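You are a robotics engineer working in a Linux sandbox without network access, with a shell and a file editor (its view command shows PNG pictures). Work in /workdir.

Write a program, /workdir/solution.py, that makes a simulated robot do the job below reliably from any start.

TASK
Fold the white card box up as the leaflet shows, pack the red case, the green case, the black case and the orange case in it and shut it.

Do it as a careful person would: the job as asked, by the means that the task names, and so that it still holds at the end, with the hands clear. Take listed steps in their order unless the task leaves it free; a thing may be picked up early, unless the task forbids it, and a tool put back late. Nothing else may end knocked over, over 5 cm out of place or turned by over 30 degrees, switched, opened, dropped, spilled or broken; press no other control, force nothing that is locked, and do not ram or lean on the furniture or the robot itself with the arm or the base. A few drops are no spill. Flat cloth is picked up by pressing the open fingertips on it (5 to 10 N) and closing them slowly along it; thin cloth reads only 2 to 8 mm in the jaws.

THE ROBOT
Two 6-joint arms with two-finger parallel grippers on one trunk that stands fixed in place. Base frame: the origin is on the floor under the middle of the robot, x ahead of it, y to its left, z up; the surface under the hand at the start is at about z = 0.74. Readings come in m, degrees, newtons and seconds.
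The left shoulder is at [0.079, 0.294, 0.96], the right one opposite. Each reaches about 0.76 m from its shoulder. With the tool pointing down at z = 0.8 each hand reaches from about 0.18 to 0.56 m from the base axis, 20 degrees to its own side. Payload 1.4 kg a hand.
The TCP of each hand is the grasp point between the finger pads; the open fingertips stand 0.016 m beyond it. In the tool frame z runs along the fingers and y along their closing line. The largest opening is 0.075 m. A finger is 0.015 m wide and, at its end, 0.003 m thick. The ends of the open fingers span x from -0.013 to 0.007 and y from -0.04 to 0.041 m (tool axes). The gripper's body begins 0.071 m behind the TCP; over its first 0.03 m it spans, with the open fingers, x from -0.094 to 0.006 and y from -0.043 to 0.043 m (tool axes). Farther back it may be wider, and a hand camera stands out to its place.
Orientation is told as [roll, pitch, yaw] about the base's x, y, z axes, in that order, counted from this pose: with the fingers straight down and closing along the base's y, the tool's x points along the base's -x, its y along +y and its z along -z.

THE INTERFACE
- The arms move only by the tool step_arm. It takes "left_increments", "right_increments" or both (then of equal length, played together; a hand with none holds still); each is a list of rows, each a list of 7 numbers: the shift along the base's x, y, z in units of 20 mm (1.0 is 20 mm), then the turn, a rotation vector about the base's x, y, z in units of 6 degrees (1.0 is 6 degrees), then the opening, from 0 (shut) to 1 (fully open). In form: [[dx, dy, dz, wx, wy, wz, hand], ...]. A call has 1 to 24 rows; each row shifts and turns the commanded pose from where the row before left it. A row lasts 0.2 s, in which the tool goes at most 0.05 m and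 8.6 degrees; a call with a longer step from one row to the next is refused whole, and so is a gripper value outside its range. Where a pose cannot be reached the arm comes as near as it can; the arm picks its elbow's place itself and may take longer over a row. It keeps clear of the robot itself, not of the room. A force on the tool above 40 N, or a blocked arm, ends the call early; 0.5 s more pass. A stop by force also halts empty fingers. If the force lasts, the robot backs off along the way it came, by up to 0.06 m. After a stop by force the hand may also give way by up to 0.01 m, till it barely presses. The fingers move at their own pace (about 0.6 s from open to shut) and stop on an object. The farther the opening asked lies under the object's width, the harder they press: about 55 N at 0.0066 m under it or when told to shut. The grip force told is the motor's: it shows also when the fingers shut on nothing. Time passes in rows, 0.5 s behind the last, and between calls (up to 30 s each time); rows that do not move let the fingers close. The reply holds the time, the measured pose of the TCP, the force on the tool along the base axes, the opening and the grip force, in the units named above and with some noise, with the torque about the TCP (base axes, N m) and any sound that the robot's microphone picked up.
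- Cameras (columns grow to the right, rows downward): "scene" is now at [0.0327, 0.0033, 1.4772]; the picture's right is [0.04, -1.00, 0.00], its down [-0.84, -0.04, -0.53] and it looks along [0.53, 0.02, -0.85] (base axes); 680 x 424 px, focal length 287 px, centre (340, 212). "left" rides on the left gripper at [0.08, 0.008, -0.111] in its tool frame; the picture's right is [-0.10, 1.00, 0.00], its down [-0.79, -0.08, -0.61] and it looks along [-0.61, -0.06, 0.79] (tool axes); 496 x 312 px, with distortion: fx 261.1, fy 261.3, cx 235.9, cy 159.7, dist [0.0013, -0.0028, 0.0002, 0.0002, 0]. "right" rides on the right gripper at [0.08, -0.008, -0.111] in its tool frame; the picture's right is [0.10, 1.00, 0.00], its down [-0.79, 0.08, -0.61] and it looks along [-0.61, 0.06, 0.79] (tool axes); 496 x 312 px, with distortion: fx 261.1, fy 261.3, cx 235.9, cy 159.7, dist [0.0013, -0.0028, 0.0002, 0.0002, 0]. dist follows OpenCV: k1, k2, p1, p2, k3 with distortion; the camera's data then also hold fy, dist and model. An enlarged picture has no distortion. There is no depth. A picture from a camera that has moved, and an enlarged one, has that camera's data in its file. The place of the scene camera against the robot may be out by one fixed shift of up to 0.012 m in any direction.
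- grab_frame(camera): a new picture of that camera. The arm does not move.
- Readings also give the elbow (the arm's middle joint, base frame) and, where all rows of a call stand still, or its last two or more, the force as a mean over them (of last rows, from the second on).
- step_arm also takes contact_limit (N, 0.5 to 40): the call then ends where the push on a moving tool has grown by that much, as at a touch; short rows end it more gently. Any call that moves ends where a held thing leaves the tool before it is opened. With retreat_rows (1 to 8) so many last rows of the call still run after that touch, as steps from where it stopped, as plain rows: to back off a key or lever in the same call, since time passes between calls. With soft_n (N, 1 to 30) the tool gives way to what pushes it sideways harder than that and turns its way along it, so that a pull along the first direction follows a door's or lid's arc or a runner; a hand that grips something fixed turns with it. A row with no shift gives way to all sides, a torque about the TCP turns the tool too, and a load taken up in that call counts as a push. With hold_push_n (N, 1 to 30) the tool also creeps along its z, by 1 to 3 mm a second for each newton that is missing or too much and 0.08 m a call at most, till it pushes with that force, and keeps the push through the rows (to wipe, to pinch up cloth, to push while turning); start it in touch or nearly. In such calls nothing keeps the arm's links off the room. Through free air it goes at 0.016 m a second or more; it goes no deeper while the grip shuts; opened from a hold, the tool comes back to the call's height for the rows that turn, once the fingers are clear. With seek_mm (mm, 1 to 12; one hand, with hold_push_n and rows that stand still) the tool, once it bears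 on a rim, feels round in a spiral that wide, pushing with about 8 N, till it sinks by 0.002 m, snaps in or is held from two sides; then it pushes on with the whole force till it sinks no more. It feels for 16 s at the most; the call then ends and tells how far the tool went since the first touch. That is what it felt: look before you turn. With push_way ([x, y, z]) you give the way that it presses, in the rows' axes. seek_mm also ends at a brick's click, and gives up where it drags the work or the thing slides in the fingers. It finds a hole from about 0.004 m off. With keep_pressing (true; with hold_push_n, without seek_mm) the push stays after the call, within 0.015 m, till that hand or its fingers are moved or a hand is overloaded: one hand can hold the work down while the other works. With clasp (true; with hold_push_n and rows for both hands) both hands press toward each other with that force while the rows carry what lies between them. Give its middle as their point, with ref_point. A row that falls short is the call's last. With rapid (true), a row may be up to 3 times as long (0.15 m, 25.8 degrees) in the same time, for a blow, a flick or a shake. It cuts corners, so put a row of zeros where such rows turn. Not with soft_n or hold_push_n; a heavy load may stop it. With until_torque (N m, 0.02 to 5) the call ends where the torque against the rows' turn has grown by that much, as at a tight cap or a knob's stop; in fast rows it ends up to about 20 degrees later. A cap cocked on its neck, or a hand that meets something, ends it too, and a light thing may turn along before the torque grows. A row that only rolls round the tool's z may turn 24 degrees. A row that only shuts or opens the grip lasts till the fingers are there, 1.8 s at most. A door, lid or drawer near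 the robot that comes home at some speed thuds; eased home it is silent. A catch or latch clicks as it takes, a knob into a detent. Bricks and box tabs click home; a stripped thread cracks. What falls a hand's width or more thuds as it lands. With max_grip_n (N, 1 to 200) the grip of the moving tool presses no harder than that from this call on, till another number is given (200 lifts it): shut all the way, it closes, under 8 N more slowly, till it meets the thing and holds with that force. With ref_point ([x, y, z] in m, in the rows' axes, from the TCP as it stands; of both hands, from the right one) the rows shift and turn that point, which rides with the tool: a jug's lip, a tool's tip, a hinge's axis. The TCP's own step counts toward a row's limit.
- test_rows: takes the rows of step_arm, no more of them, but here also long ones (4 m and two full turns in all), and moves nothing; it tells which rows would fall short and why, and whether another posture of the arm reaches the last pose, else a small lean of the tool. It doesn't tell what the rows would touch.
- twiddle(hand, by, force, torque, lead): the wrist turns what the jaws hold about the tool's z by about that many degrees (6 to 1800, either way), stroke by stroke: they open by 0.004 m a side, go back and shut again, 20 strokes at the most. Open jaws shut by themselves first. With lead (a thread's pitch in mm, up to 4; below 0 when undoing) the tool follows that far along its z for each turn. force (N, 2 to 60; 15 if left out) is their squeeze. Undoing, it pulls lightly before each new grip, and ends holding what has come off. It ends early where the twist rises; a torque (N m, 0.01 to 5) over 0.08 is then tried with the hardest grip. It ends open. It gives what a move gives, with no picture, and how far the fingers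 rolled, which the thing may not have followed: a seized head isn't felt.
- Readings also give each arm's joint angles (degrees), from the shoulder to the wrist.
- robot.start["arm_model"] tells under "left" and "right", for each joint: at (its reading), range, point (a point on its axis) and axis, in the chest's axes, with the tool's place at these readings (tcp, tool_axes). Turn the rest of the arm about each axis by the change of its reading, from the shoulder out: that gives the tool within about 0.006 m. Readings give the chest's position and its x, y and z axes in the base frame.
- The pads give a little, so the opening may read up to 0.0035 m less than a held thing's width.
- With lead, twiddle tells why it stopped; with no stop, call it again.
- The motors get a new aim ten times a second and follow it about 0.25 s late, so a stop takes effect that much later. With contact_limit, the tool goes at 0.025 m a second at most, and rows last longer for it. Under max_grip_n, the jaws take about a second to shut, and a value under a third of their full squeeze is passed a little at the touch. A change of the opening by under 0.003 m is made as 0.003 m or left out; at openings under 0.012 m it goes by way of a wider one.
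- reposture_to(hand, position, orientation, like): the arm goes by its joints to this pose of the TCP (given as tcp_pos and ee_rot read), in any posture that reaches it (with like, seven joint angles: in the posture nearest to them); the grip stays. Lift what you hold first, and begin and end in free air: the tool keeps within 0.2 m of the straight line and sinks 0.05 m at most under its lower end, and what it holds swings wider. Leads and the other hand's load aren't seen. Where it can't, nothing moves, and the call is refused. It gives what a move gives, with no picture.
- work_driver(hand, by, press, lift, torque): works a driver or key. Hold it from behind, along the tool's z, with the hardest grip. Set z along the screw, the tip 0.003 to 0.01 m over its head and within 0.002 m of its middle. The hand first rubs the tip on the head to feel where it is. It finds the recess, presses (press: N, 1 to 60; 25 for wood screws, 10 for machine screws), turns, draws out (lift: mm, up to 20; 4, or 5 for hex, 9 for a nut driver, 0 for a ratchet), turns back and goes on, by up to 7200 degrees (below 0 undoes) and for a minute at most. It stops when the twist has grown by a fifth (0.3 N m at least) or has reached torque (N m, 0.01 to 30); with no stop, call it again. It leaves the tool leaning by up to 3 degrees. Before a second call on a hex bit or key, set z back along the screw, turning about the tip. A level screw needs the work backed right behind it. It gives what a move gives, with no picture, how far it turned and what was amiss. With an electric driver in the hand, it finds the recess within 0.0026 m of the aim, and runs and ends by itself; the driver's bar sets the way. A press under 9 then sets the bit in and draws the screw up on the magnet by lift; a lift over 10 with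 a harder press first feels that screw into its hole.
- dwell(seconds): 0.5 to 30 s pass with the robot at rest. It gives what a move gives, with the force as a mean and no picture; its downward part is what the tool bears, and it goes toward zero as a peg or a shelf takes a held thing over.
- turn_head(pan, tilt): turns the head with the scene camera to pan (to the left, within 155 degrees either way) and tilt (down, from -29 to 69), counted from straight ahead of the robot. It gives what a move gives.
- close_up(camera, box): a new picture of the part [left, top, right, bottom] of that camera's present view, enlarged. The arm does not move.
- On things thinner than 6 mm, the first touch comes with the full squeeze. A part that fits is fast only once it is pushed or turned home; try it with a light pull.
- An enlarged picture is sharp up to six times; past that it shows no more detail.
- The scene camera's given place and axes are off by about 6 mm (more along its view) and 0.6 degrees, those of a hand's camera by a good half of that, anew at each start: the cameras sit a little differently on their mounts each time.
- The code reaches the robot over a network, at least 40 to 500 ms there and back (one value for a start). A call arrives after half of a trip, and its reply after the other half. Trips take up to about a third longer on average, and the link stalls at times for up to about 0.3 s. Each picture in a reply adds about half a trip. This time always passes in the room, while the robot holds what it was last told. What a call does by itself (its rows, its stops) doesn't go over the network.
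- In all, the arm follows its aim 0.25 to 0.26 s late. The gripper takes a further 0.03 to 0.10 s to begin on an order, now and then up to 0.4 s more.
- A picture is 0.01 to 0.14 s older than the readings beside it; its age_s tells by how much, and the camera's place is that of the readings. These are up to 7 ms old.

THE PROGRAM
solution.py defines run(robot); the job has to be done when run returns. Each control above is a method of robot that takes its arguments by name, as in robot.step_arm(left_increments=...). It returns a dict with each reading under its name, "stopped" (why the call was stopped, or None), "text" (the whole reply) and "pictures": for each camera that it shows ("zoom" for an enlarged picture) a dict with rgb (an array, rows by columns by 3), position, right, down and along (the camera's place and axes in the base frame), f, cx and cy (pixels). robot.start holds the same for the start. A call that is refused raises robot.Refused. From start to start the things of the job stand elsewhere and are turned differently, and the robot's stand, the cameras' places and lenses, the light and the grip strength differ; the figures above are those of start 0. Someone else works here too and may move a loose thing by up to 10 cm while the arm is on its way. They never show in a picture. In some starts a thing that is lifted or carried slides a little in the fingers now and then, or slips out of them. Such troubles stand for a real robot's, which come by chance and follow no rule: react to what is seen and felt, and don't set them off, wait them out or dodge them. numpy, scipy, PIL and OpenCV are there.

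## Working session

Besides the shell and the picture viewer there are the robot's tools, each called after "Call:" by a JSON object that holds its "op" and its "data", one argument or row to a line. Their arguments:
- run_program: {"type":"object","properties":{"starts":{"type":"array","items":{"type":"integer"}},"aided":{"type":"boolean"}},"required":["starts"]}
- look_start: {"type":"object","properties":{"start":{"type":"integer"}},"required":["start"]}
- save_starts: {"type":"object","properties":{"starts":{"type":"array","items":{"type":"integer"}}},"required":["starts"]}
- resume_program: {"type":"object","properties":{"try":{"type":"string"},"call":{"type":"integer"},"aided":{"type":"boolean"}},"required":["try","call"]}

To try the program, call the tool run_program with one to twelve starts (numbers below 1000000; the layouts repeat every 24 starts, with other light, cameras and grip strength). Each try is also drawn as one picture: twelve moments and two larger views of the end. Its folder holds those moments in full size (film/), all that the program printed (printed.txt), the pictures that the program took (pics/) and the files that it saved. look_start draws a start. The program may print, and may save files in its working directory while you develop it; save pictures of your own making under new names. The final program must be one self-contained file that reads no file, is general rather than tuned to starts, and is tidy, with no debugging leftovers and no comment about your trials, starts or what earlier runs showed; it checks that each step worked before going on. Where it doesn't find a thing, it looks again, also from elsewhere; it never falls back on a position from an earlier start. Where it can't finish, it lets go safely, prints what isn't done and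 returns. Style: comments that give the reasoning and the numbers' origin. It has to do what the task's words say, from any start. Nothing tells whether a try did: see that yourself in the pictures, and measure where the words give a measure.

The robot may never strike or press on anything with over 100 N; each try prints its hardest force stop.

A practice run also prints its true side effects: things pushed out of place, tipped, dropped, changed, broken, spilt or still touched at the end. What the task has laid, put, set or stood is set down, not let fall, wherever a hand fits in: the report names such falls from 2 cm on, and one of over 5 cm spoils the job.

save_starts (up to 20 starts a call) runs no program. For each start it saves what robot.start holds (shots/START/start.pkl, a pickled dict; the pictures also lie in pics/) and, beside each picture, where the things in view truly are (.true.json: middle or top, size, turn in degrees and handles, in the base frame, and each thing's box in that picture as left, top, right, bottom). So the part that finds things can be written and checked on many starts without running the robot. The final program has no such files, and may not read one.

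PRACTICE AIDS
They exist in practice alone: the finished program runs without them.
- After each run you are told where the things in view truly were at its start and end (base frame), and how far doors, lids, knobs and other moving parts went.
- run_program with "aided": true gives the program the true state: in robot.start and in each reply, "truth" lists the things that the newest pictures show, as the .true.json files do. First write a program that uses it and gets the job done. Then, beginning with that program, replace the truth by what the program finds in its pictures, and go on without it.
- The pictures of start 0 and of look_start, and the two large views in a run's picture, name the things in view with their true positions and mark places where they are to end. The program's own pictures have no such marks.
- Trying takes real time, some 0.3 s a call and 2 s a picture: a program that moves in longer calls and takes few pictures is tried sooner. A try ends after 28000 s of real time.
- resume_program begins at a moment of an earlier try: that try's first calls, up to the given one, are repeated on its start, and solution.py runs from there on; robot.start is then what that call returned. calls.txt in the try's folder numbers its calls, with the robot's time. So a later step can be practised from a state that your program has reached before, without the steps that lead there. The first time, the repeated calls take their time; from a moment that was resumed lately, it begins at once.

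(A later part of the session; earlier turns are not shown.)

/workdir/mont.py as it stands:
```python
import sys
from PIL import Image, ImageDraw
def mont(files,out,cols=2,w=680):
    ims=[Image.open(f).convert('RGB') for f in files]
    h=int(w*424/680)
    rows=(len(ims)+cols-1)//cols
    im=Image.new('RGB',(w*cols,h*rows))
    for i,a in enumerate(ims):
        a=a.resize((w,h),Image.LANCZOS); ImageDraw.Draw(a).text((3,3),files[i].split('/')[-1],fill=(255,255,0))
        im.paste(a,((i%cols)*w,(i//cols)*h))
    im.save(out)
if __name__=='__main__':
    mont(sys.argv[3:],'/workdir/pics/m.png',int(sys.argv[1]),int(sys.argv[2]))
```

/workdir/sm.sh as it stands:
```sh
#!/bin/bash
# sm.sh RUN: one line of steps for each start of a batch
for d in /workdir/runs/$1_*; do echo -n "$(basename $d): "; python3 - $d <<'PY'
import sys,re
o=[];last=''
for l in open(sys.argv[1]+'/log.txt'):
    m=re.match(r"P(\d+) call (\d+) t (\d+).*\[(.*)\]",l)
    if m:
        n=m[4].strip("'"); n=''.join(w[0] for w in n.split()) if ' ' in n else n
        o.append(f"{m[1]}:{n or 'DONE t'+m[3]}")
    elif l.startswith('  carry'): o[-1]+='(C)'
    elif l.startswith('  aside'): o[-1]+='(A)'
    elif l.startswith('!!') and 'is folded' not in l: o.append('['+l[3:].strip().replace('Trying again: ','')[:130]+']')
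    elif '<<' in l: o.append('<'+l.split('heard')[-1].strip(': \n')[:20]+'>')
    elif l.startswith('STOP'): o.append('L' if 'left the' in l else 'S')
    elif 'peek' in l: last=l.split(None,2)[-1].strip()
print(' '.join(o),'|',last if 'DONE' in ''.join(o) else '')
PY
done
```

Call:
{"op": "run_program", "data": {
  "starts": [60,61,62,63,74,81,82,76],
  "aided": true
}}

```text
start 60: the program ran to its end; ended at 1418 s after 835 calls; force stops 0; side effects: none; picture: runs/126_start60/film.png
truly, at the start (base frame, m): white card box middle [0.396, 0.11, 0.741], turned -106.0 degrees; red case middle [0.34, 0.422, 0.749], turned 156.0 degrees; white card box inside top [0.398, 0.11, 0.743], turned -106.0 degrees; green case middle [0.551, 0.263, 0.749], turned -169.0 degrees; black case middle [0.567, -0.113, 0.749], turned 18.0 degrees; orange case middle [0.271, -0.05, 0.749], turned -61.0 degrees; white card box right front ear middle [0.284, 0.03, 0.741], turned to -0.0 degrees (shut 90.0, open 0.0); white card box right side middle [0.366, 0.007, 0.741], turned to 0.0 degrees (shut 90.0, open 0.0); white card box left front ear middle [0.344, 0.238, 0.741], turned to -0.0 degrees (shut 90.0, open 0.0); white card box wall top middle [0.292, 0.141, 0.741], turned to -0.0 degrees (shut 90.0, open 0.0); white card box inner wall middle [0.269, 0.147, 0.741], turned to 0.0 degrees (shut 90.0, open 0.0); white card box front wall middle [0.316, 0.134, 0.741], turned to -0.0 degrees (shut 90.0, open 0.0); white card box left side middle [0.426, 0.214, 0.741], turned to 0.0 degrees (shut 90.0, open 0.0); slim brass core middle [0.34, -0.23, 0.751], turned -90.0 degrees; white card box right back ear middle [0.445, -0.016, 0.741], turned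 to 0.0 degrees (shut 90.0, open 0.0); stout brass core middle [0.34, -0.29, 0.751], turned -90.0 degrees
truly, at the end (base frame, m): white card box middle [0.376, 0.012, 0.741], turned -1.0 degrees; red case middle [0.406, 0.041, 0.752], turned 89.0 degrees; white card box inside top [0.376, 0.014, 0.743], turned -1.0 degrees; green case middle [0.346, 0.045, 0.752], turned 180.0 degrees; black case middle [0.348, -0.005, 0.752], turned 89.0 degrees; orange case middle [0.404, -0.007, 0.752], turned -91.0 degrees; pressure plate middle [0.325, -0.4, 0.744], turned -90.0 degrees; stout brass core middle [0.34, -0.29, 0.751], turned -90.0 degrees; thumb nut middle [0.34, -0.515, 0.747], turned -90.0 degrees; slim brass core middle [0.34, -0.23, 0.751], turned -90.0 degrees; mould clamp middle [0.46, -0.4, 0.776], turned -90.0 degrees; thumb nut middle [0.34, -0.58, 0.747], turned -90.0 degrees; yellow mould half middle [0.43, -0.26, 0.748], turned -90.0 degrees; pink mould half middle [0.43, -0.545, 0.748], turned -90.0 degrees; brass sprue bush middle [0.52, -0.26, 0.762], turned -90.0 degrees; bush block middle [0.52, -0.26, 0.75], turned -90.0 degrees
truly, parts that move: white card box right front ear turns from 90 (shut) to 0 (open) degrees: -0 at the start, -0 to 137.7 on the way, 89.5 at the end; white card box right side turns from 90 (shut) to 0 (open) degrees: 0 at the start, 0 to 134 on the way, 89.6 at the end; white card box left front ear turns from 90 (shut) to 0 (open) degrees: -0 at the start, -0.8 to 139.5 on the way, 89.5 at the end; white card box wall top turns from 90 (shut) to 0 (open) degrees: -0 at the start, -0 to 97.6 on the way, 93.1 at the end; white card box inner wall turns from 90 (shut) to 0 (open) degrees: 0 at the start, 0 to 109.1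 on the way, 86 at the end; white card box front wall turns from 90 (shut) to 0 (open) degrees: -0 at the start, -0 to 95.2 on the way, 89.3 at the end; white card box left side turns from 90 (shut) to 0 (open) degrees: 0 at the start, 0 to 134.6 on the way, 89.6 at the end; white card box right back ear turns from 90 (shut) to 0 (open) degrees: 0 at the start, 0 to 172 on the way, 89.3 at the end
Trying again: the finger slipped off the left wing
Trying again: the finger slipped off the left wing
Trying again: the red case has been moved
The box is folded, packed and shut.

start 61: the program ran to its end; ended at 1237 s after 823 calls; force stops 0; side effects: none; picture: runs/126_start61/film.png
truly, at the start (base frame, m): white card box middle [0.343, -0.139, 0.741], turned -124.0 degrees; red case middle [0.527, 0.135, 0.749], turned 175.0 degrees; white card box inside top [0.345, -0.14, 0.743], turned -124.0 degrees; green case middle [0.552, -0.001, 0.749], turned 69.0 degrees; black case middle [0.275, -0.356, 0.749], turned 38.0 degrees; orange case middle [0.372, -0.361, 0.749], turned 104.0 degrees; white card box right side middle [0.283, -0.229, 0.741], turned to 0.0 degrees (shut 90.0, open 0.0); white card box right back ear middle [0.351, -0.275, 0.741], turned to 0.0 degrees (shut 90.0, open 0.0); white card box right front ear middle [0.212, -0.181, 0.741], turned to -0.0 degrees (shut 90.0, open 0.0); white card box back wall middle [0.412, -0.186, 0.741], turned to -0.0 degrees (shut 90.0, open 0.0); white card box right lid wing middle [0.424, -0.312, 0.741], turned to 0.0 degrees (shut 90.0, open 0.0); white card box front wall middle [0.274, -0.093, 0.741], turned to -0.0 degrees (shut 90.0, open 0.0); slim brass core middle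 [0.29, -0.43, 0.751], turned -90.0 degrees; white card box lid middle [0.477, -0.23, 0.741], turned to -0.0 degrees (shut 90.0, open 0.0); white card box wall top middle [0.254, -0.079, 0.741], turned to -0.0 degrees (shut 90.0, open 0.0); white card box inner wall middle [0.233, -0.065, 0.741], turned to 0.0 degrees (shut 90.0, open 0.0)
truly, at the end (base frame, m): white card box middle [0.362, 0.023, 0.741], turned -13.0 degrees; red case middle [0.398, 0.043, 0.752], turned -13.0 degrees; white card box inside top [0.362, 0.024, 0.743], turned -13.0 degrees; green case middle [0.339, 0.053, 0.752], turned 77.0 degrees; slim brass core middle [0.29, -0.43, 0.751], turned -90.0 degrees; stout brass core middle [0.29, -0.49, 0.751], turned -90.0 degrees; yellow mould half middle [0.38, -0.46, 0.748], turned -90.0 degrees; brass sprue bush middle [0.47, -0.46, 0.762], turned -90.0 degrees; bush block middle [0.47, -0.46, 0.75], turned -90.0 degrees; pressure plate middle [0.275, -0.6, 0.744], turned -90.0 degrees; mould clamp middle [0.41, -0.6, 0.776], turned -90.0 degrees; white card box left back ear middle [0.314, 0.093, 0.763], turned to 89.3 degrees (shut 90.0, open 0.0); white card box back wall middle [0.376, 0.084, 0.763], turned to 87.3 degrees (shut 90.0, open 0.0); white card box left lid wing middle [0.283, 0.046, 0.765], turned to 89.3 degrees (shut 90.0, open 0.0); white card box left side middle [0.277, 0.041, 0.763], turned to 89.8 degrees (shut 90.0, open 0.0); white card box lid middle [0.363, 0.03, 0.781], turned to 96.0 degrees (shut 90.0, open 0.0)
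truly, parts that move: white card box right side turns from 90 (shut) to 0 (open) degrees: 0 at the start, 0 to 133.4 on the way, 89.7 at the end; white card box right back ear turns from 90 (shut) to 0 (open) degrees: 0 at the start, 0 to 172 on the way, 89.3 at the end; white card box right front ear turns from 90 (shut) to 0 (open) degrees: -0 at the start, -0 to 146.7 on the way, 89.5 at the end; white card box back wall turns from 90 (shut) to 0 (open) degrees: -0 at the start, -0.5 to 90.6 on the way, 87.3 at the end; white card box right lid wing turns from 90 (shut) to 0 (open) degrees: 0 at the start, 0 to 172 on the way, 91 at the end; white card box front wall turns from 90 (shut) to 0 (open) degrees: -0 at the start, -0 to 90.8 on the way, 89.3 at the end; white card box lid turns from 90 (shut) to 0 (open) degrees: -0 at the start, -0 to 96 on the way, 96 at the end; white card box wall top turns from 90 (shut) to 0 (open) degrees: -0 at the start, -0 to 97.8 on the way, 93 at the end
Trying again: the finger slipped off the left side
Trying again: the red case has been moved
Trying again: a move was cut short: stopped in row 1 (left hand): the arm was blocked; the commanded pose is now the measured one
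The box is folded, packed and shut.

start 62: the program ran to its end; ended at 1429 s after 928 calls; force stops 0; side effects: none; picture: runs/126_start62/film.png
truly, at the start (base frame, m): white card box middle [0.404, 0.157, 0.741], turned 114.0 degrees; red case middle [0.339, 0.374, 0.749], turned 70.0 degrees; white card box inside top [0.403, 0.156, 0.743], turned 114.0 degrees; green case middle [0.487, 0.369, 0.749], turned 7.0 degrees; black case middle [0.381, -0.07, 0.749], turned -28.0 degrees; orange case middle [0.301, -0.119, 0.749], turned -68.0 degrees; white card box right back ear middle [0.285, 0.221, 0.741], turned to 0.0 degrees (shut 90.0, open 0.0); white card box right side middle [0.36, 0.255, 0.741], turned to 0.0 degrees (shut 90.0, open 0.0); white card box right lid wing middle [0.215, 0.178, 0.741], turned to 0.0 degrees (shut 90.0, open 0.0); white card box left lid wing middle [0.295, 0.0, 0.741], turned to 0.0 degrees (shut 90.0, open 0.0); white card box right front ear middle [0.438, 0.29, 0.741], turned to -0.0 degrees (shut 90.0, open 0.0); white card box back wall middle [0.329, 0.122, 0.741], turned to -0.0 degrees (shut 90.0, open 0.0); white card box left back ear middle [0.374, 0.024, 0.741], turned to 0.0 degrees (shut 90.0, open 0.0); white card box lid flap middle [0.19, 0.06, 0.741], turned to 0.0 degrees (shut 90.0, open 0.0); white card box lid middle [0.257, 0.09, 0.741], turned to -0.0 degrees (shut 90.0, open 0.0); white card box front wall middle [0.48, 0.191, 0.741], turned to -0.0 degrees (shut 90.0, open 0.0)
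truly, at the end (base frame, m): white card box middle [0.36, 0.024, 0.741], turned -1.0 degrees; red case middle [0.332, 0.053, 0.752], turned -1.0 degrees; white card box inside top [0.36, 0.025, 0.743], turned -1.0 degrees; green case middle [0.393, 0.056, 0.752], turned -1.0 degrees; black case middle [0.36, 0.011, 0.76], turned -6.0 degrees; orange case middle [0.248, -0.188, 0.749], turned -73.0 degrees; stout brass core middle [0.29, -0.34, 0.751], turned -90.0 degrees; pressure plate middle [0.275, -0.45, 0.744], turned -90.0 degrees; slim brass core middle [0.29, -0.28, 0.751], turned -90.0 degrees; yellow mould half middle [0.38, -0.31, 0.748], turned -90.0 degrees; mould clamp middle [0.41, -0.45, 0.776], turned -90.0 degrees; white card box lid flap middle [0.364, 0.252, 0.755], turned to 53.4 degrees (shut 90.0, open 0.0); thumb nut middle [0.29, -0.565, 0.747], turned -90.0 degrees; white card box left lid wing middle [0.281, 0.189, 0.757], turned to 91.3 degrees (shut 90.0, open 0.0); brass sprue bush middle [0.47, -0.31, 0.762], turned -90.0 degrees; bush block middle [0.47, -0.31, 0.75], turned -90.0 degrees
truly, parts that move: white card box right back ear turns from 90 (shut) to 0 (open) degrees: 0 at the start, 0 to 172 on the way, 87.9 at the end; white card box right side turns from 90 (shut) to 0 (open) degrees: 0 at the start, 0 to 133.3 on the way, 88.6 at the end; white card box right lid wing turns from 90 (shut) to 0 (open) degrees: 0 at the start, 0 to 172 on the way, 93.6 at the end; white card box left lid wing turns from 90 (shut) to 0 (open) degrees: 0 at the start, 0 to 172 on the way, 91.3 at the end; white card box right front ear turns from 90 (shut) to 0 (open) degrees: -0 at the start, -1.5 to 158.4 on the way, 89.5 at the end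; white card box back wall turns from 90 (shut) to 0 (open) degrees: -0 at the start, -1.1 to 1.3 on the way, -0 at the end; white card box left back ear turns from 90 (shut) to 0 (open) degrees: 0 at the start, 0 to 172 on the way, 88.9 at the end; white card box lid flap turns from 90 (shut) to 0 (open) degrees: 0 at the start, 0 to 106.1 on the way, 53.4 at the end
Trying again: the orange case has been moved
Trying again: the finger slipped off the left wing
Trying again: a move was cut short: stopped in row 15 (right hand): the held thing left the tool; the commanded pose is now the measured one
Trying again: a move was cut short: right hand out of reach, approached as far as the arm can: row 1 (row 1: the arm would meet the robot's body; short by 0.024 m and 1.0 degrees)
Trying again: a move was cut short: right hand out of reach, approached as far as the arm can: row 1 (row 1: the arm would meet the robot's body; short by 0.024 m and 1.0 degrees)
Trying again: a move was cut short: right hand out of reach, approached as far as the arm can: row 1 (row 1: the arm would meet the robot's body; short by 0.024 m and 1.0 degrees)
Trying again: a move was cut short: right hand out of reach, approached as far as the arm can: row 2 (row 2: the arm would meet the robot's body; short by 0.013 m and 0.0 degrees)
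Trying again: a move was cut short: right hand out of reach, approached as far as the arm can: row 1 (row 1: the arm would meet the robot's body; short by 0.019 m and 1.0 degrees)
Trying again: a move was cut short: right hand out of reach, approached as far as the arm can: row 2 (row 2: the arm would meet the robot's body; short by 0.013 m and 0.0 degrees)
Trying again: a move was cut short: right hand out of reach, approached as far as the arm can: row 1 (row 1: the arm would meet the robot's body; short by 0.023 m and 0.0 degrees)
Trying again: a move was cut short: right hand out of reach, approached as far as the arm can: row 1 (row 1: the arm would meet the robot's body; short by 0.018 m and 0.0 degrees)
Giving up: more tries bring no progress. Not done: orange, lid.

start 63: the program ran to its end; ended at 1282 s after 779 calls; force stops 0; side effects: none; picture: runs/126_start63/film.png
truly, at the start (base frame, m): white card box middle [0.45, 0.127, 0.741], turned -101.0 degrees; red case middle [0.357, 0.331, 0.749], turned -26.0 degrees; white card box inside top [0.452, 0.127, 0.743], turned -101.0 degrees; green case middle [0.627, 0.314, 0.749], turned 124.0 degrees; black case middle [0.319, -0.034, 0.749], turned 34.0 degrees; orange case middle [0.668, -0.112, 0.749], turned -118.0 degrees; white card box right front ear middle [0.346, 0.037, 0.741], turned to -0.0 degrees (shut 90.0, open 0.0); white card box left front ear middle [0.387, 0.249, 0.741], turned to -0.0 degrees (shut 90.0, open 0.0); white card box inner wall middle [0.32, 0.152, 0.741], turned to 0.0 degrees (shut 90.0, open 0.0); white card box wall top middle [0.344, 0.147, 0.741], turned to -0.0 degrees (shut 90.0, open 0.0); white card box front wall middle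 [0.368, 0.143, 0.741], turned to -0.0 degrees (shut 90.0, open 0.0); white card box right side middle [0.43, 0.021, 0.741], turned to 0.0 degrees (shut 90.0, open 0.0); white card box left side middle [0.47, 0.233, 0.741], turned to 0.0 degrees (shut 90.0, open 0.0); slim brass core middle [0.39, -0.23, 0.751], turned -90.0 degrees; white card box right back ear middle [0.511, 0.005, 0.741], turned to 0.0 degrees (shut 90.0, open 0.0); white card box left back ear middle [0.551, 0.217, 0.741], turned to 0.0 degrees (shut 90.0, open 0.0)
truly, at the end (base frame, m): white card box middle [0.438, 0.022, 0.741], turned -1.0 degrees; red case middle [0.41, 0.052, 0.752], turned -91.0 degrees; white card box inside top [0.438, 0.024, 0.743], turned -1.0 degrees; green case middle [0.471, 0.006, 0.752], turned 88.0 degrees; black case middle [0.408, 0.003, 0.752], turned 89.0 degrees; orange case middle [0.467, 0.05, 0.752], turned 0.0 degrees; pressure plate middle [0.375, -0.4, 0.744], turned -90.0 degrees; stout brass core middle [0.39, -0.29, 0.751], turned -90.0 degrees; thumb nut middle [0.39, -0.515, 0.747], turned -90.0 degrees; slim brass core middle [0.39, -0.23, 0.751], turned -90.0 degrees; thumb nut middle [0.39, -0.58, 0.747], turned -90.0 degrees; mould clamp middle [0.51, -0.4, 0.776], turned -90.0 degrees; yellow mould half middle [0.48, -0.26, 0.748], turned -90.0 degrees; pink mould half middle [0.48, -0.545, 0.748], turned -90.0 degrees; brass sprue bush middle [0.57, -0.26, 0.762], turned -90.0 degrees; white card box left back ear middle [0.377, 0.082, 0.763], turned to 89.4 degrees (shut 90.0, open 0.0)
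truly, parts that move: white card box right front ear turns from 90 (shut) to 0 (open) degrees: -0 at the start, -0 to 138.7 on the way, 89.5 at the end; white card box left front ear turns from 90 (shut) to 0 (open) degrees: -0 at the start, -0 to 138 on the way, 89.5 at the end; white card box inner wall turns from 90 (shut) to 0 (open) degrees: 0 at the start, 0 to 109.9 on the way, 86.1 at the end; white card box wall top turns from 90 (shut) to 0 (open) degrees: -0 at the start, -0 to 97.9 on the way, 93 at the end; white card box front wall turns from 90 (shut) to 0 (open) degrees: -0 at the start, -0 to 90.6 on the way, 89.3 at the end; white card box right side turns from 90 (shut) to 0 (open) degrees: 0 at the start, 0 to 133.6 on the way, 89.7 at the end; white card box left side turns from 90 (shut) to 0 (open) degrees: 0 at the start, 0 to 133.7 on the way, 89.7 at the end; white card box right back ear turns from 90 (shut) to 0 (open) degrees: 0 at the start, 0 to 172 on the way, 89.3 at the end
Trying again: a move was cut short: stopped in row 18 (right hand): the held thing left the tool; the commanded pose is now the measured one
Trying again: the fingers missed the orange case
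The box is folded, packed and shut.

start 74: the program ran to its end; ended at 1242 s after 770 calls; force stops 0; side effects: none; picture: runs/126_start74/film.png
truly, at the start (base frame, m): white card box middle [0.483, -0.074, 0.741], turned 39.0 degrees; red case middle [0.587, 0.096, 0.749], turned -85.0 degrees; white card box inside top [0.482, -0.073, 0.743], turned 39.0 degrees; green case middle [0.735, 0.075, 0.749], turned 168.0 degrees; black case middle [0.44, -0.269, 0.749], turned 146.0 degrees; orange case middle [0.333, -0.302, 0.749], turned -1.0 degrees; white card box left back ear middle [0.347, -0.077, 0.741], turned to 0.0 degrees (shut 90.0, open 0.0); white card box left side middle [0.399, -0.142, 0.741], turned to 0.0 degrees (shut 90.0, open 0.0); white card box left lid wing middle [0.304, -0.008, 0.741], turned to 0.0 degrees (shut 90.0, open 0.0); white card box left front ear middle [0.453, -0.208, 0.741], turned to -0.0 degrees (shut 90.0, open 0.0); white card box back wall middle [0.431, -0.009, 0.741], turned to -0.0 degrees (shut 90.0, open 0.0); slim brass core middle [0.39, -0.38, 0.751], turned -90.0 degrees; white card box lid middle [0.382, 0.052, 0.741], turned to -0.0 degrees (shut 90.0, open 0.0); white card box front wall middle [0.535, -0.139, 0.741], turned to -0.0 degrees (shut 90.0, open 0.0); white card box wall top middle [0.551, -0.158, 0.741], turned to -0.0 degrees (shut 90.0, open 0.0); white card box inner wall middle [0.566, -0.177, 0.741], turned to 0.0 degrees (shut 90.0, open 0.0)
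truly, at the end (base frame, m): white card box middle [0.419, 0.016, 0.741], turned 0.0 degrees; red case middle [0.449, 0.042, 0.752], turned 89.0 degrees; white card box inside top [0.419, 0.017, 0.743], turned 0.0 degrees; green case middle [0.448, -0.008, 0.752], turned 91.0 degrees; black case middle [0.389, -0.007, 0.752], turned -180.0 degrees; slim brass core middle [0.39, -0.38, 0.751], turned -90.0 degrees; stout brass core middle [0.39, -0.44, 0.751], turned -90.0 degrees; pressure plate middle [0.375, -0.55, 0.744], turned -90.0 degrees; yellow mould half middle [0.48, -0.41, 0.748], turned -90.0 degrees; mould clamp middle [0.51, -0.55, 0.776], turned -90.0 degrees; brass sprue bush middle [0.57, -0.41, 0.762], turned -90.0 degrees; thumb nut middle [0.39, -0.665, 0.747], turned -90.0 degrees; bush block middle [0.57, -0.41, 0.75], turned -90.0 degrees; white card box back wall middle [0.419, 0.078, 0.763], turned to 87.3 degrees (shut 90.0, open 0.0); thumb nut middle [0.39, -0.73, 0.747], turned -90.0 degrees; white card box left front ear middle [0.36, -0.043, 0.763], turned to 89.5 degrees (shut 90.0, open 0.0)
truly, parts that move: white card box left back ear turns from 90 (shut) to 0 (open) degrees: 0 at the start, -0.6 to 172 on the way, 89.3 at the end; white card box left side turns from 90 (shut) to 0 (open) degrees: 0 at the start, 0 to 134.5 on the way, 89.7 at the end; white card box left lid wing turns from 90 (shut) to 0 (open) degrees: 0 at the start, 0 to 172 on the way, 90.4 at the end; white card box left front ear turns from 90 (shut) to 0 (open) degrees: -0 at the start, -0.6 to 150.1 on the way, 89.5 at the end; white card box back wall turns from 90 (shut) to 0 (open) degrees: -0 at the start, -0.5 to 90.6 on the way, 87.3 at the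 end; white card box lid turns from 90 (shut) to 0 (open) degrees: -0 at the start, -0 to 96 on the way, 96 at the end; white card box front wall turns from 90 (shut) to 0 (open) degrees: -0 at the start, -0 to 90.6 on the way, 89.3 at the end; white card box wall top turns from 90 (shut) to 0 (open) degrees: -0 at the start, -0.1 to 97.8 on the way, 93.5 at the end
The box is folded, packed and shut.

start 81: the program ran to its end; ended at 1637 s after 910 calls; force stops 0; side effects: none; picture: runs/126_start81/film.png
truly, at the start (base frame, m): white card box middle [0.511, 0.047, 0.741], turned -67.0 degrees; red case middle [0.41, 0.266, 0.749], turned 153.0 degrees; white card box inside top [0.512, 0.048, 0.743], turned -67.0 degrees; green case middle [0.547, 0.305, 0.749], turned 119.0 degrees; black case middle [0.414, -0.133, 0.749], turned -78.0 degrees; orange case middle [0.642, -0.159, 0.749], turned -65.0 degrees; white card box left front ear middle [0.39, 0.112, 0.741], turned to -0.0 degrees (shut 90.0, open 0.0); white card box inner wall middle [0.389, -0.005, 0.741], turned to 0.0 degrees (shut 90.0, open 0.0); white card box wall top middle [0.411, 0.004, 0.741], turned to -0.0 degrees (shut 90.0, open 0.0); white card box left side middle [0.468, 0.146, 0.741], turned to 0.0 degrees (shut 90.0, open 0.0); white card box right front ear middle [0.475, -0.086, 0.741], turned to -0.0 degrees (shut 90.0, open 0.0); white card box front wall middle [0.434, 0.014, 0.741], turned to -0.0 degrees (shut 90.0, open 0.0); slim brass core middle [0.44, -0.28, 0.751], turned -90.0 degrees; white card box left back ear middle [0.544, 0.179, 0.741], turned to 0.0 degrees (shut 90.0, open 0.0); white card box right side middle [0.553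, -0.052, 0.741], turned to 0.0 degrees (shut 90.0, open 0.0); stout brass core middle [0.44, -0.34, 0.751], turned -90.0 degrees
truly, at the end (base frame, m): white card box middle [0.42, 0.016, 0.741], turned -1.0 degrees; red case middle [0.39, 0.045, 0.752], turned 88.0 degrees; white card box inside top [0.42, 0.018, 0.743], turned -1.0 degrees; green case middle [0.45, 0.043, 0.752], turned 89.0 degrees; orange case middle [0.45, -0.003, 0.752], turned -2.0 degrees; pressure plate middle [0.425, -0.45, 0.744], turned -90.0 degrees; stout brass core middle [0.44, -0.34, 0.751], turned -90.0 degrees; slim brass core middle [0.44, -0.28, 0.751], turned -90.0 degrees; thumb nut middle [0.44, -0.565, 0.747], turned -90.0 degrees; yellow mould half middle [0.53, -0.31, 0.748], turned -90.0 degrees; thumb nut middle [0.44, -0.63, 0.747], turned -90.0 degrees; mould clamp middle [0.56, -0.45, 0.776], turned -90.0 degrees; pink mould half middle [0.53, -0.595, 0.748], turned -90.0 degrees; white card box left back ear middle [0.359, 0.076, 0.763], turned to 89.4 degrees (shut 90.0, open 0.0); white card box back wall middle [0.422, 0.079, 0.763], turned to 87.3 degrees (shut 90.0, open 0.0); brass sprue bush middle [0.62, -0.31, 0.762], turned -90.0 degrees
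truly, parts that move: white card box left front ear turns from 90 (shut) to 0 (open) degrees: -0 at the start, -0 to 136.7 on the way, 89.5 at the end; white card box inner wall turns from 90 (shut) to 0 (open) degrees: 0 at the start, 0 to 109 on the way, 85.6 at the end; white card box wall top turns from 90 (shut) to 0 (open) degrees: -0 at the start, -0 to 97.5 on the way, 93.6 at the end; white card box left side turns from 90 (shut) to 0 (open) degrees: 0 at the start, 0 to 132.4 on the way, 89.7 at the end; white card box right front ear turns from 90 (shut) to 0 (open) degrees: -0 at the start, -0 to 141.1 on the way, 89.5 at the end; white card box front wall turns from 90 (shut) to 0 (open) degrees: -0 at the start, -0 to 90.6 on the way, 89.3 at the end; white card box left back ear turns from 90 (shut) to 0 (open) degrees: 0 at the start, 0 to 172 on the way, 89.4 at the end; white card box right side turns from 90 (shut) to 0 (open) degrees: 0 at the start, 0 to 131.6 on the way, 89.7 at the end
Trying again: the orange case has been moved
The box is folded, packed and shut.

start 82: the program ran to its end; ended at 1529 s after 742 calls; force stops 0; side effects: none; picture: runs/126_start82/film.png
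truly, at the start (base frame, m): white card box middle [0.478, 0.107, 0.741], turned -90.0 degrees; red case middle [0.612, 0.307, 0.749], turned -174.0 degrees; white card box inside top [0.48, 0.107, 0.743], turned -90.0 degrees; green case middle [0.484, 0.32, 0.749], turned 71.0 degrees; black case middle [0.453, -0.168, 0.749], turned -104.0 degrees; orange case middle [0.638, -0.155, 0.749], turned -28.0 degrees; pressure plate middle [0.425, -0.45, 0.744], turned -90.0 degrees; white card box left front ear middle [0.393, 0.215, 0.741], turned to -0.0 degrees (shut 90.0, open 0.0); stout brass core middle [0.44, -0.34, 0.751], turned -90.0 degrees; white card box inner wall middle [0.346, 0.107, 0.741], turned to 0.0 degrees (shut 90.0, open 0.0); white card box wall top middle [0.37, 0.107, 0.741], turned to -0.0 degrees (shut 90.0, open 0.0); slim brass core middle [0.44, -0.28, 0.751], turned -90.0 degrees; thumb nut middle [0.44, -0.565, 0.747], turned -90.0 degrees; white card box front wall middle [0.395, 0.107, 0.741], turned to -0.0 degrees (shut 90.0, open 0.0); white card box left side middle [0.478, 0.215, 0.741], turned to 0.0 degrees (shut 90.0, open 0.0); thumb nut middle [0.44, -0.63, 0.747], turned -90.0 degrees
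truly, at the end (base frame, m): white card box middle [0.42, 0.016, 0.741], turned -1.0 degrees; red case middle [0.448, -0.003, 0.752], turned 87.0 degrees; white card box inside top [0.42, 0.018, 0.743], turned -1.0 degrees; green case middle [0.389, 0.048, 0.752], turned 89.0 degrees; orange case middle [0.452, 0.04, 0.752], turned 81.0 degrees; pressure plate middle [0.425, -0.45, 0.744], turned -90.0 degrees; stout brass core middle [0.44, -0.34, 0.751], turned -90.0 degrees; slim brass core middle [0.44, -0.28, 0.751], turned -90.0 degrees; thumb nut middle [0.44, -0.565, 0.747], turned -90.0 degrees; yellow mould half middle [0.53, -0.31, 0.748], turned -90.0 degrees; thumb nut middle [0.44, -0.63, 0.747], turned -90.0 degrees; mould clamp middle [0.56, -0.45, 0.776], turned -90.0 degrees; white card box left back ear middle [0.36, 0.077, 0.763], turned to 89.3 degrees (shut 90.0, open 0.0); pink mould half middle [0.53, -0.595, 0.748], turned -90.0 degrees; white card box back wall middle [0.422, 0.079, 0.763], turned to 87.3 degrees (shut 90.0, open 0.0); brass sprue bush middle [0.62, -0.31, 0.762], turned -90.0 degrees
truly, parts that move: white card box left front ear turns from 90 (shut) to 0 (open) degrees: -0 at the start, -0.1 to 142.1 on the way, 89.5 at the end; white card box inner wall turns from 90 (shut) to 0 (open) degrees: 0 at the start, 0 to 109.1 on the way, 85.4 at the end; white card box wall top turns from 90 (shut) to 0 (open) degrees: -0 at the start, -0 to 98 on the way, 93.8 at the end; white card box front wall turns from 90 (shut) to 0 (open) degrees: -0 at the start, -0 to 90.6 on the way, 89.3 at the end; white card box left side turns from 90 (shut) to 0 (open) degrees: 0 at the start, 0 to 134.1 on the way, 89.7 at the end; white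 card box back wall turns from 90 (shut) to 0 (open) degrees: -0 at the start, -0.4 to 90.7 on the way, 87.3 at the end; white card box left back ear turns from 90 (shut) to 0 (open) degrees: 0 at the start, -0.1 to 172 on the way, 89.3 at the end; white card box right side turns from 90 (shut) to 0 (open) degrees: 0 at the start, 0 to 134.3 on the way, 89.7 at the end
The box is folded, packed and shut.

start 76: the program ran to its end; ended at 1378 s after 892 calls; force stops 1, the hardest at 40 N; side effects: none; picture: runs/126_start76/film.png
truly, at the start (base frame, m): white card box middle [0.44, -0.077, 0.741], turned -63.0 degrees; red case middle [0.349, 0.073, 0.749], turned -159.0 degrees; white card box inside top [0.442, -0.077, 0.743], turned -63.0 degrees; green case middle [0.417, 0.125, 0.749], turned 104.0 degrees; black case middle [0.444, -0.27, 0.749], turned 17.0 degrees; orange case middle [0.523, -0.335, 0.749], turned -118.0 degrees; white card box left side middle [0.391, 0.019, 0.741], turned to 0.0 degrees (shut 90.0, open 0.0); white card box left front ear middle [0.315, -0.02, 0.741], turned to -0.0 degrees (shut 90.0, open 0.0); white card box left back ear middle [0.465, 0.056, 0.741], turned to 0.0 degrees (shut 90.0, open 0.0); white card box front wall middle [0.366, -0.115, 0.741], turned to -0.0 degrees (shut 90.0, open 0.0); white card box left lid wing middle [0.542, 0.084, 0.741], turned to 0.0 degrees (shut 90.0, open 0.0); pressure plate middle [0.375, -0.55, 0.744], turned -90.0 degrees; stout brass core middle [0.39, -0.44, 0.751], turned -90.0 degrees; white card box wall top middle [0.344, -0.127, 0.741], turned to -0.0 degrees (shut 90.0, open 0.0); white card box back wall middle [0.515, -0.04, 0.741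], turned to -0.0 degrees (shut 90.0, open 0.0); white card box inner wall middle [0.322, -0.138, 0.741], turned to 0.0 degrees (shut 90.0, open 0.0)
truly, at the end (base frame, m): white card box middle [0.421, 0.012, 0.741], turned -3.0 degrees; red case middle [0.39, 0.041, 0.752], turned 177.0 degrees; white card box inside top [0.421, 0.013, 0.743], turned -3.0 degrees; green case middle [0.45, 0.038, 0.752], turned 88.0 degrees; black case middle [0.448, -0.011, 0.752], turned -2.0 degrees; orange case middle [0.388, -0.012, 0.752], turned -93.0 degrees; slim brass core middle [0.39, -0.38, 0.751], turned -90.0 degrees; stout brass core middle [0.39, -0.44, 0.751], turned -90.0 degrees; pressure plate middle [0.375, -0.55, 0.744], turned -90.0 degrees; white card box lid flap middle [0.43, 0.209, 0.832], turned to 54.8 degrees (shut 90.0, open 0.0); yellow mould half middle [0.48, -0.41, 0.748], turned -90.0 degrees; white card box left lid wing middle [0.345, 0.159, 0.798], turned to 90.4 degrees (shut 90.0, open 0.0); white card box lid middle [0.427, 0.162, 0.783], turned to 19.7 degrees (shut 90.0, open 0.0); mould clamp middle [0.51, -0.55, 0.776], turned -90.0 degrees; brass sprue bush middle [0.57, -0.41, 0.762], turned -90.0 degrees; thumb nut middle [0.39, -0.665, 0.747], turned -90.0 degrees
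truly, parts that move: white card box left side turns from 90 (shut) to 0 (open) degrees: 0 at the start, 0 to 130.5 on the way, 89.7 at the end; white card box left front ear turns from 90 (shut) to 0 (open) degrees: -0 at the start, -0 to 136.7 on the way, 89.5 at the end; white card box left back ear turns from 90 (shut) to 0 (open) degrees: 0 at the start, 0 to 172 on the way, 89.7 at the end; white card box front wall turns from 90 (shut) to 0 (open) degrees: -0 at the start, -0 to 90.8 on the way, 89.3 at the end; white card box left lid wing turns from 90 (shut) to 0 (open) degrees: 0 at the start, 0 to 172 on the way, 90.4 at the end; white card box wall top turns from 90 (shut) to 0 (open) degrees: -0 at the start, -0 to 97.8 on the way, 93.5 at the end; white card box back wall turns from 90 (shut) to 0 (open) degrees: -0 at the start, -0.5 to 0.3 on the way, -0 at the end; white card box inner wall turns from 90 (shut) to 0 (open) degrees: 0 at the start, 0 to 108.9 on the way, 85.5 at the end
Trying again: the black case has been moved
Trying again: a move was cut short: stopped in row 19 (left hand): the force on the tool passed its limit at 40 N (the readings are from after the stop); the commanded pose is now the measured one
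Trying again: the fingers missed the flap
Trying again: the fingers missed the flap
Trying again: the fingers missed the flap
Trying again: the fingers missed the flap
Trying again: the fingers missed the flap
Trying again: the fingers missed the flap
Trying again: the fingers missed the flap
Giving up: more tries bring no progress. Not done: lid.
```

```bash
cd /workdir && ./sm.sh 126 | sed 's/\[a move was cut short: right hand out of reach[^]]*\]/[OOR]/g; s/; the commanded pose is now the measured one//g' | cut -c1-640; echo; awk '/^P2[0-9] .*lid.* 0$/,/^P[0-9]* .*lid.* 2$/' runs/126_start76/log.txt | grep -v "fit \|share" | cut -c1-200
```

```text
126_start60: 1:ls 2:rs(A) 3:rs(A) 4:rs(C) 5:rs 6:lfe 7:rfe 8:lbe 9:rbe 10:wt(A) 11:wt(C) 12:wt 13:fw(C) 14:fw S <click, click> 15:rw 16:lw(C) 17:lw [the finger slipped off the left wing] 18:lw [the finger slipped off the left wing] 19:lw 20:flap 21:red [the red case has been moved] 22:red 23:green 24:black 25:orange 26:lid 27:DONE t1417 | fw=89 wt=93 iw=86 bw=88 lid=96 flap=84 lfe=90 lbe=90 rfe=90 rbe=90
126_start61: 1:ls [the finger slipped off the left side] 2:ls 3:rs(A) [the red case has been moved] 4:rs(A) 5:rs(A) 6:rs(C) 7:rs 8:lfe 9:rfe 10:lbe 11:rbe 12:wt(C) 13:wt 14:fw <click, click> 15:rw 16:lw S [a move was cut short: stopped in row 1 (left hand): the arm was blocked] 17:lw 18:flap 19:red 20:green 21:black 22:orange 23:lid(C) 24:lid 25:DONE t1237 | fw=89 wt=93 iw=86 bw=87 lid=96 flap=83 lfe=90 lbe=89 rbe=89 rw=91
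126_start62: 1:ls 2:rs(A) 3:rs(A) [the orange case has been moved] 4:rs(C) 5:rs 6:lfe 7:rfe 8:rfe 9:rfe 10:rfe 11:rfe 12:rfe 13:rfe 14:rfe 15:lbe 16:rbe 17:wt(C) 18:wt 19:fw S <click, click> 20:rw 21:lw [the finger slipped off the left wing] 22:lw 23:flap 24:red 25:green 26:black L [a move was cut short: stopped in row 15 (right hand): the held thing left the tool] 27:orange(A) S S [OOR] 28:orange(A) S S [OOR] 29:orange(A) S S [OOR] 30:orange(A) S [OOR] 31:orange(A) S S [OOR] 32:orange(A) S [OOR] 33:orange(A) S S [OOR] 34:orange(A) S S [OOR] 35:orange [Giving up: more tries bring no progress. Not done: orange, lid.] | 
126_start63: 1:ls 2:rs(A) 3:rs(C) 4:rs 5:lfe 6:rfe 7:lbe 8:rbe 9:wt(C) 10:wt 11:fw(C) 12:fw <click, click> 13:rw 14:lw 15:flap 16:red 17:green 18:black <thud> L [a move was cut short: stopped in row 18 (right hand): the held thing left the tool] 19:black 20:orange 21:orange [the fingers missed the orange case] 22:orange 23:lid 24:DONE t1281 | fw=89 wt=93 iw=86 bw=87 lid=96 flap=83 lfe=90 lbe=89 rfe=90 rbe=89
126_start74: 1:ls 2:rs(A) 3:rs(C) 4:rs 5:lfe 6:rfe 7:lbe 8:rbe 9:wt(C) 10:wt 11:fw <click, click> 12:rw 13:lw 14:flap 15:red 16:green 17:green 18:green 19:black 20:orange 21:lid 22:lid 23:DONE t1241 | fw=89 wt=94 iw=86 bw=87 lid=96 flap=83 lfe=90 lbe=89 rfe=90 rbe=89
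126_start76: 1:ls(A) 2:ls 3:rs(A) 4:rs(C) 5:rs 6:lfe 7:rfe 8:lbe 9:rbe 10:wt(C) 11:wt 12:fw <click, click> 13:rw 14:rw 15:lw 16:flap 17:red 18:green 19:black [the black case has been moved] 20:black 21:black 22:orange 23:lid S [a move was cut short: stopped in row 19 (left hand): the force on the tool passed its limit at 40 N (the readings are from after t] 24:lid [the fingers missed the flap] 25:lid [the fingers missed the flap] 26:lid [the fingers missed the flap] 27:lid [the fingers missed the flap] 28:lid [the fingers missed the flap] 29:lid [the fingers missed the flap] 30:lid [the fingers missed the flap] 31:lid [Giving up: mo
126_start81: 1:ls 2:rs(A) 3:rs(C) 4:rs 5:lfe 6:rfe 7:lbe 8:rbe 9:wt(A) 10:wt(C) 11:wt 12:fw 13:tabs 14:tabs 15:tabs 16:rw S 17:lw(C) 18:lw 19:flap 20:red 21:green 22:black 23:orange [the orange case has been moved] 24:orange 25:orange 26:lid(C) 27:lid 28:DONE t1636 | fw=89 wt=94 iw=86 bw=88 lid=96 flap=84 lfe=90 lbe=90 rbe=90 rw=93
126_start82: 1:ls 2:rs(A) 3:rs(C) 4:rs 5:lfe 6:rfe 7:lbe 8:rbe 9:wt(C) 10:wt 11:fw <click, click> 12:rw S 13:lw(C) 14:lw 15:flap 16:red 17:green 18:black 19:orange 20:lid(C) 21:lid 22:DONE t1528 | fw=89 wt=94 iw=85 bw=87 lid=96 flap=83 lbe=90 lw=93 rfe=90 rbe=90

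P23 call 720 t 1069 cpu 59: ['lid'] 0
  plan 0.029 left {'flip': 1, 'lean': 12}
  check 0.0
     bw l [167.  12.] miss [ 2.  3. -2.] sh 0.0 0.0 push [0. 0.] gap 2.6
        peek 15 fw=91 wt=91 iw=88 lid=1 flap=52 ls=89 lfe=90 lw=90 rs=89 rw=94
     bw l [ 66. 152.] miss [-1.  3.  1.] sh 0.0 0.0 push [-1.2  0.6] gap 2.6
        peek 16 fw=91 wt=92 iw=87 lid=12 flap=52 ls=90 lfe=90 lw=90 rs=90 rw=94
STOP stopped in row 19 (left hand): the force on the tool passed its limit at 40 N (the readings are from after the stop); the commanded pose is now the me
   near [(0, 2, 209), (9, 2, 217), (18, 2, 218)] [array([197.,  -2.,  67.]), array([-35.,   7.,  62.])]
!! Trying again: a move was cut short: stopped in row 19 (left hand): the force on the tool passed its limit at 40 N (the readings are from after the stop); the commanded pose is now the measured one
   realigned left [-2. -1. -0.] [-0.33  0.21 -0.38  0.36 -0.22 -0.38]
   realigned right [-3.  1.  0.] [-0.61 -0.86  0.69 -0.36 -0.31 -0.66]
 s25 (0.4217, 0.0128, 87.5) [ 0.7 -1.2 -0.5] [0. 0.] fw=90 wt=90 iw=90 bw=15 lid=19 flap=55 ls=90 lfe=90 lbe=90 lw=92 rs=90 rfe=90 rbe=89 rw=96
P24 call 750 t 1122 cpu 62: ['lid'] 1
  plan 0.029 left {'flip': 1, 'lean': 12}
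  check 0.02
     bw l [163.  11.] miss [-1.  2. -3.] sh 0.0 0.0 push [0. 0.] gap 0.0
        peek 17 fw=90 wt=94 iw=85 lid=20 flap=55 ls=90 lfe=90 lw=90 rs=90 rw=94
!! Trying again: the fingers missed the flap
 s26 (0.4217, 0.0127, 87.4) [ 0.7 -1.3 -0.6] [0. 0.] fw=90 wt=90 iw=90 bw=14 lid=21 flap=54 ls=90 lfe=90 lbe=90 lw=92 rs=90 rfe=90 rbe=89 rw=96
P25 call 771 t 1160 cpu 64: ['lid'] 2
```

```bash
cd /workdir && ls runs/126_start76/q*; python3 mont.py 3 560 runs/126_start76/q0*.png; sed -n '/^73[0-9]/p;/^74[0-5]/p' runs/126_start76/calls.txt | cut -c1-160; echo; awk '/^P12 /,/^P16 /' runs/126_start81/log.txt | grep -v "fit \|share" | cut -c1-110 | awk '/press/{printf "%s ", substr($0,4,10); next} {print}' | cut -c1-100 | head -40
```

```text
runs/126_start76/q01.png
runs/126_start76/q02.png
runs/126_start76/q03.png
730 1092.8 s step_arm
731 1092.8 s close_up
732 1097.0 s step_arm
733 1100.0 s step_arm
734 1104.3 s step_arm
735 1104.4 s close_up
736 1104.6 s grab_frame
737 1104.8 s grab_frame
738 1105.7 s step_arm
739 1106.9 s step_arm
740 1108.5 s step_arm
741 1109.4 s step_arm
742 1110.6 s step_arm
743 1112.2 s step_arm
744 1112.4 s test_rows
745 1116.6 s step_arm

P12 call 377 t 656 cpu 35: ['front wall'] 0
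  plan 0.029 right {'flip': -1, 'lean': 0}
  check 0.22
     fw r [15. 40.] miss [-2. -0.  1.] sh 0.0 0.0 push [-1.5 -6. ] gap 42.6
        peek 6 fw=82 wt=74 iw=6 ls=69 lfe=116 lbe=92 rs=71 rfe=115 rbe=91
     fw r [13. 39.] miss [-3. -1. -0.] sh 0.0 0.0 push [-1.5 -6. ] gap 42.6
        peek 7 fw=82 wt=76 iw=8 ls=85 lfe=88 lbe=92 rs=85 rfe=88 rbe=91
     fw r [ 0. 38.] miss [-1. -2. -4.] sh 0.0 0.0 push [-2. -6.] gap 33.0
        peek 8 fw=87 wt=82 iw=10 ls=87 lfe=94 lbe=92 rs=87 rfe=94 rbe=91
     fw r [1. 3.] miss [-1. -0.  0.] sh 0.0 0.0 push [ 0. -4.] gap 32.8
        peek 9 fw=90 wt=98 iw=49 ls=90 lfe=90 lbe=92 rs=90 rfe=90 rbe=91
     fw r [-7.  4.] miss [-3.  2.  1.] sh 0.0 0.0 push [ 0. -2.] gap 8.4
        peek 10 fw=90 wt=71 iw=109 ls=88 lfe=90 lbe=92 rs=88 rfe=90 rbe=90
press 10.0         peek 11 fw=90 wt=72 iw=108 ls=88 lfe=90 lbe=92 rs=88 rfe=90 rbe=90
press 14.5         peek 12 fw=90 wt=74 iw=106 ls=88 lfe=90 lbe=92 rs=88 rfe=90 rbe=90
press 19.0         peek 13 fw=90 wt=80 iw=100 ls=89 lfe=90 lbe=92 rs=89 rfe=90 rbe=90
press 23.5         peek 14 fw=90 wt=80 iw=100 ls=89 lfe=90 lbe=92 rs=89 rfe=90 rbe=90
press 28.0         peek 15 fw=90 wt=81 iw=100 ls=89 lfe=90 lbe=92 rs=89 rfe=90 rbe=90
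 s14 (0.4220, 0.0208, 89.4) [ 1.  -0.2  0.4] [0.   0.06] fw=89 wt=91 iw=97 ls=89 lfe=93 lbe=92 rs=89
P13 call 431 t 774 cpu 40: ['tabs'] 0
  plan 0.0291 right {'flip': -1, 'lean': 0}
  check 0.0
     fw r [-6.  4.] miss [-2.  1.  1.] sh 0.0 0.0 push [ 0. -2.] gap 8.4
        peek 16 fw=90 wt=83 iw=98 ls=89 lfe=90 lbe=92 rs=89 rfe=90 rbe=90
press 10.0         peek 17 fw=90 wt=83 iw=98 ls=89 lfe=90 lbe=92 rs=89 rfe=90 rbe=90
press 13.5         peek 18 fw=90 wt=83 iw=98 ls=89 lfe=90 lbe=92 rs=89 rfe=90 rbe=90
press 17.0         peek 19 fw=90 wt=83 iw=98 ls=89 lfe=90 lbe=92 rs=89 rfe=90 rbe=90
press 20.5         peek 20 fw=90 wt=83 iw=98 ls=89 lfe=90 lbe=92 rs=89 rfe=90 rbe=90
press 24.0         peek 21 fw=90 wt=83 iw=98 ls=89 lfe=90 lbe=92 rs=89 rfe=90 rbe=90
 s15 (0.4223, 0.0233, 89.5) [0.3 0.3 0.5] [0.   0.05] fw=89 wt=95 iw=96 ls=90 lfe=90 lbe=92 rs=90 rf
P14 call 467 t 842 cpu 45: ['tabs'] 1
  plan 0.0291 right {'flip': -1, 'lean': 0}
  check 0.0
     fw r [-7.  4.] miss [-3. -0.  1.] sh 0.0 0.0 push [ 0. -2.] gap 8.4
        peek 22 fw=90 wt=83 iw=97 ls=89 lfe=90 lbe=92 rs=89 rfe=90 rbe=90
press 10.0         peek 23 fw=90 wt=83 iw=97 ls=89 lfe=90 lbe=92 rs=89 rfe=90 rbe=90
press 15.2         peek 24 fw=90 wt=83 iw=97 ls=89 lfe=90 lbe=92 rs=89 rfe=90 rbe=90
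press 20.5         peek 25 fw=90 wt=83 iw=97 ls=89 lfe=90 lbe=92 rs=89 rfe=90 rbe=90
press 25.7         peek 26 fw=90 wt=83 iw=97 ls=89 lfe=90 lbe=92 rs=89 rfe=90 rbe=90
press 31.0         peek 27 fw=90 wt=83 iw=97 ls=89 lfe=90 lbe=92 rs=89 rfe=90 rbe=90
```

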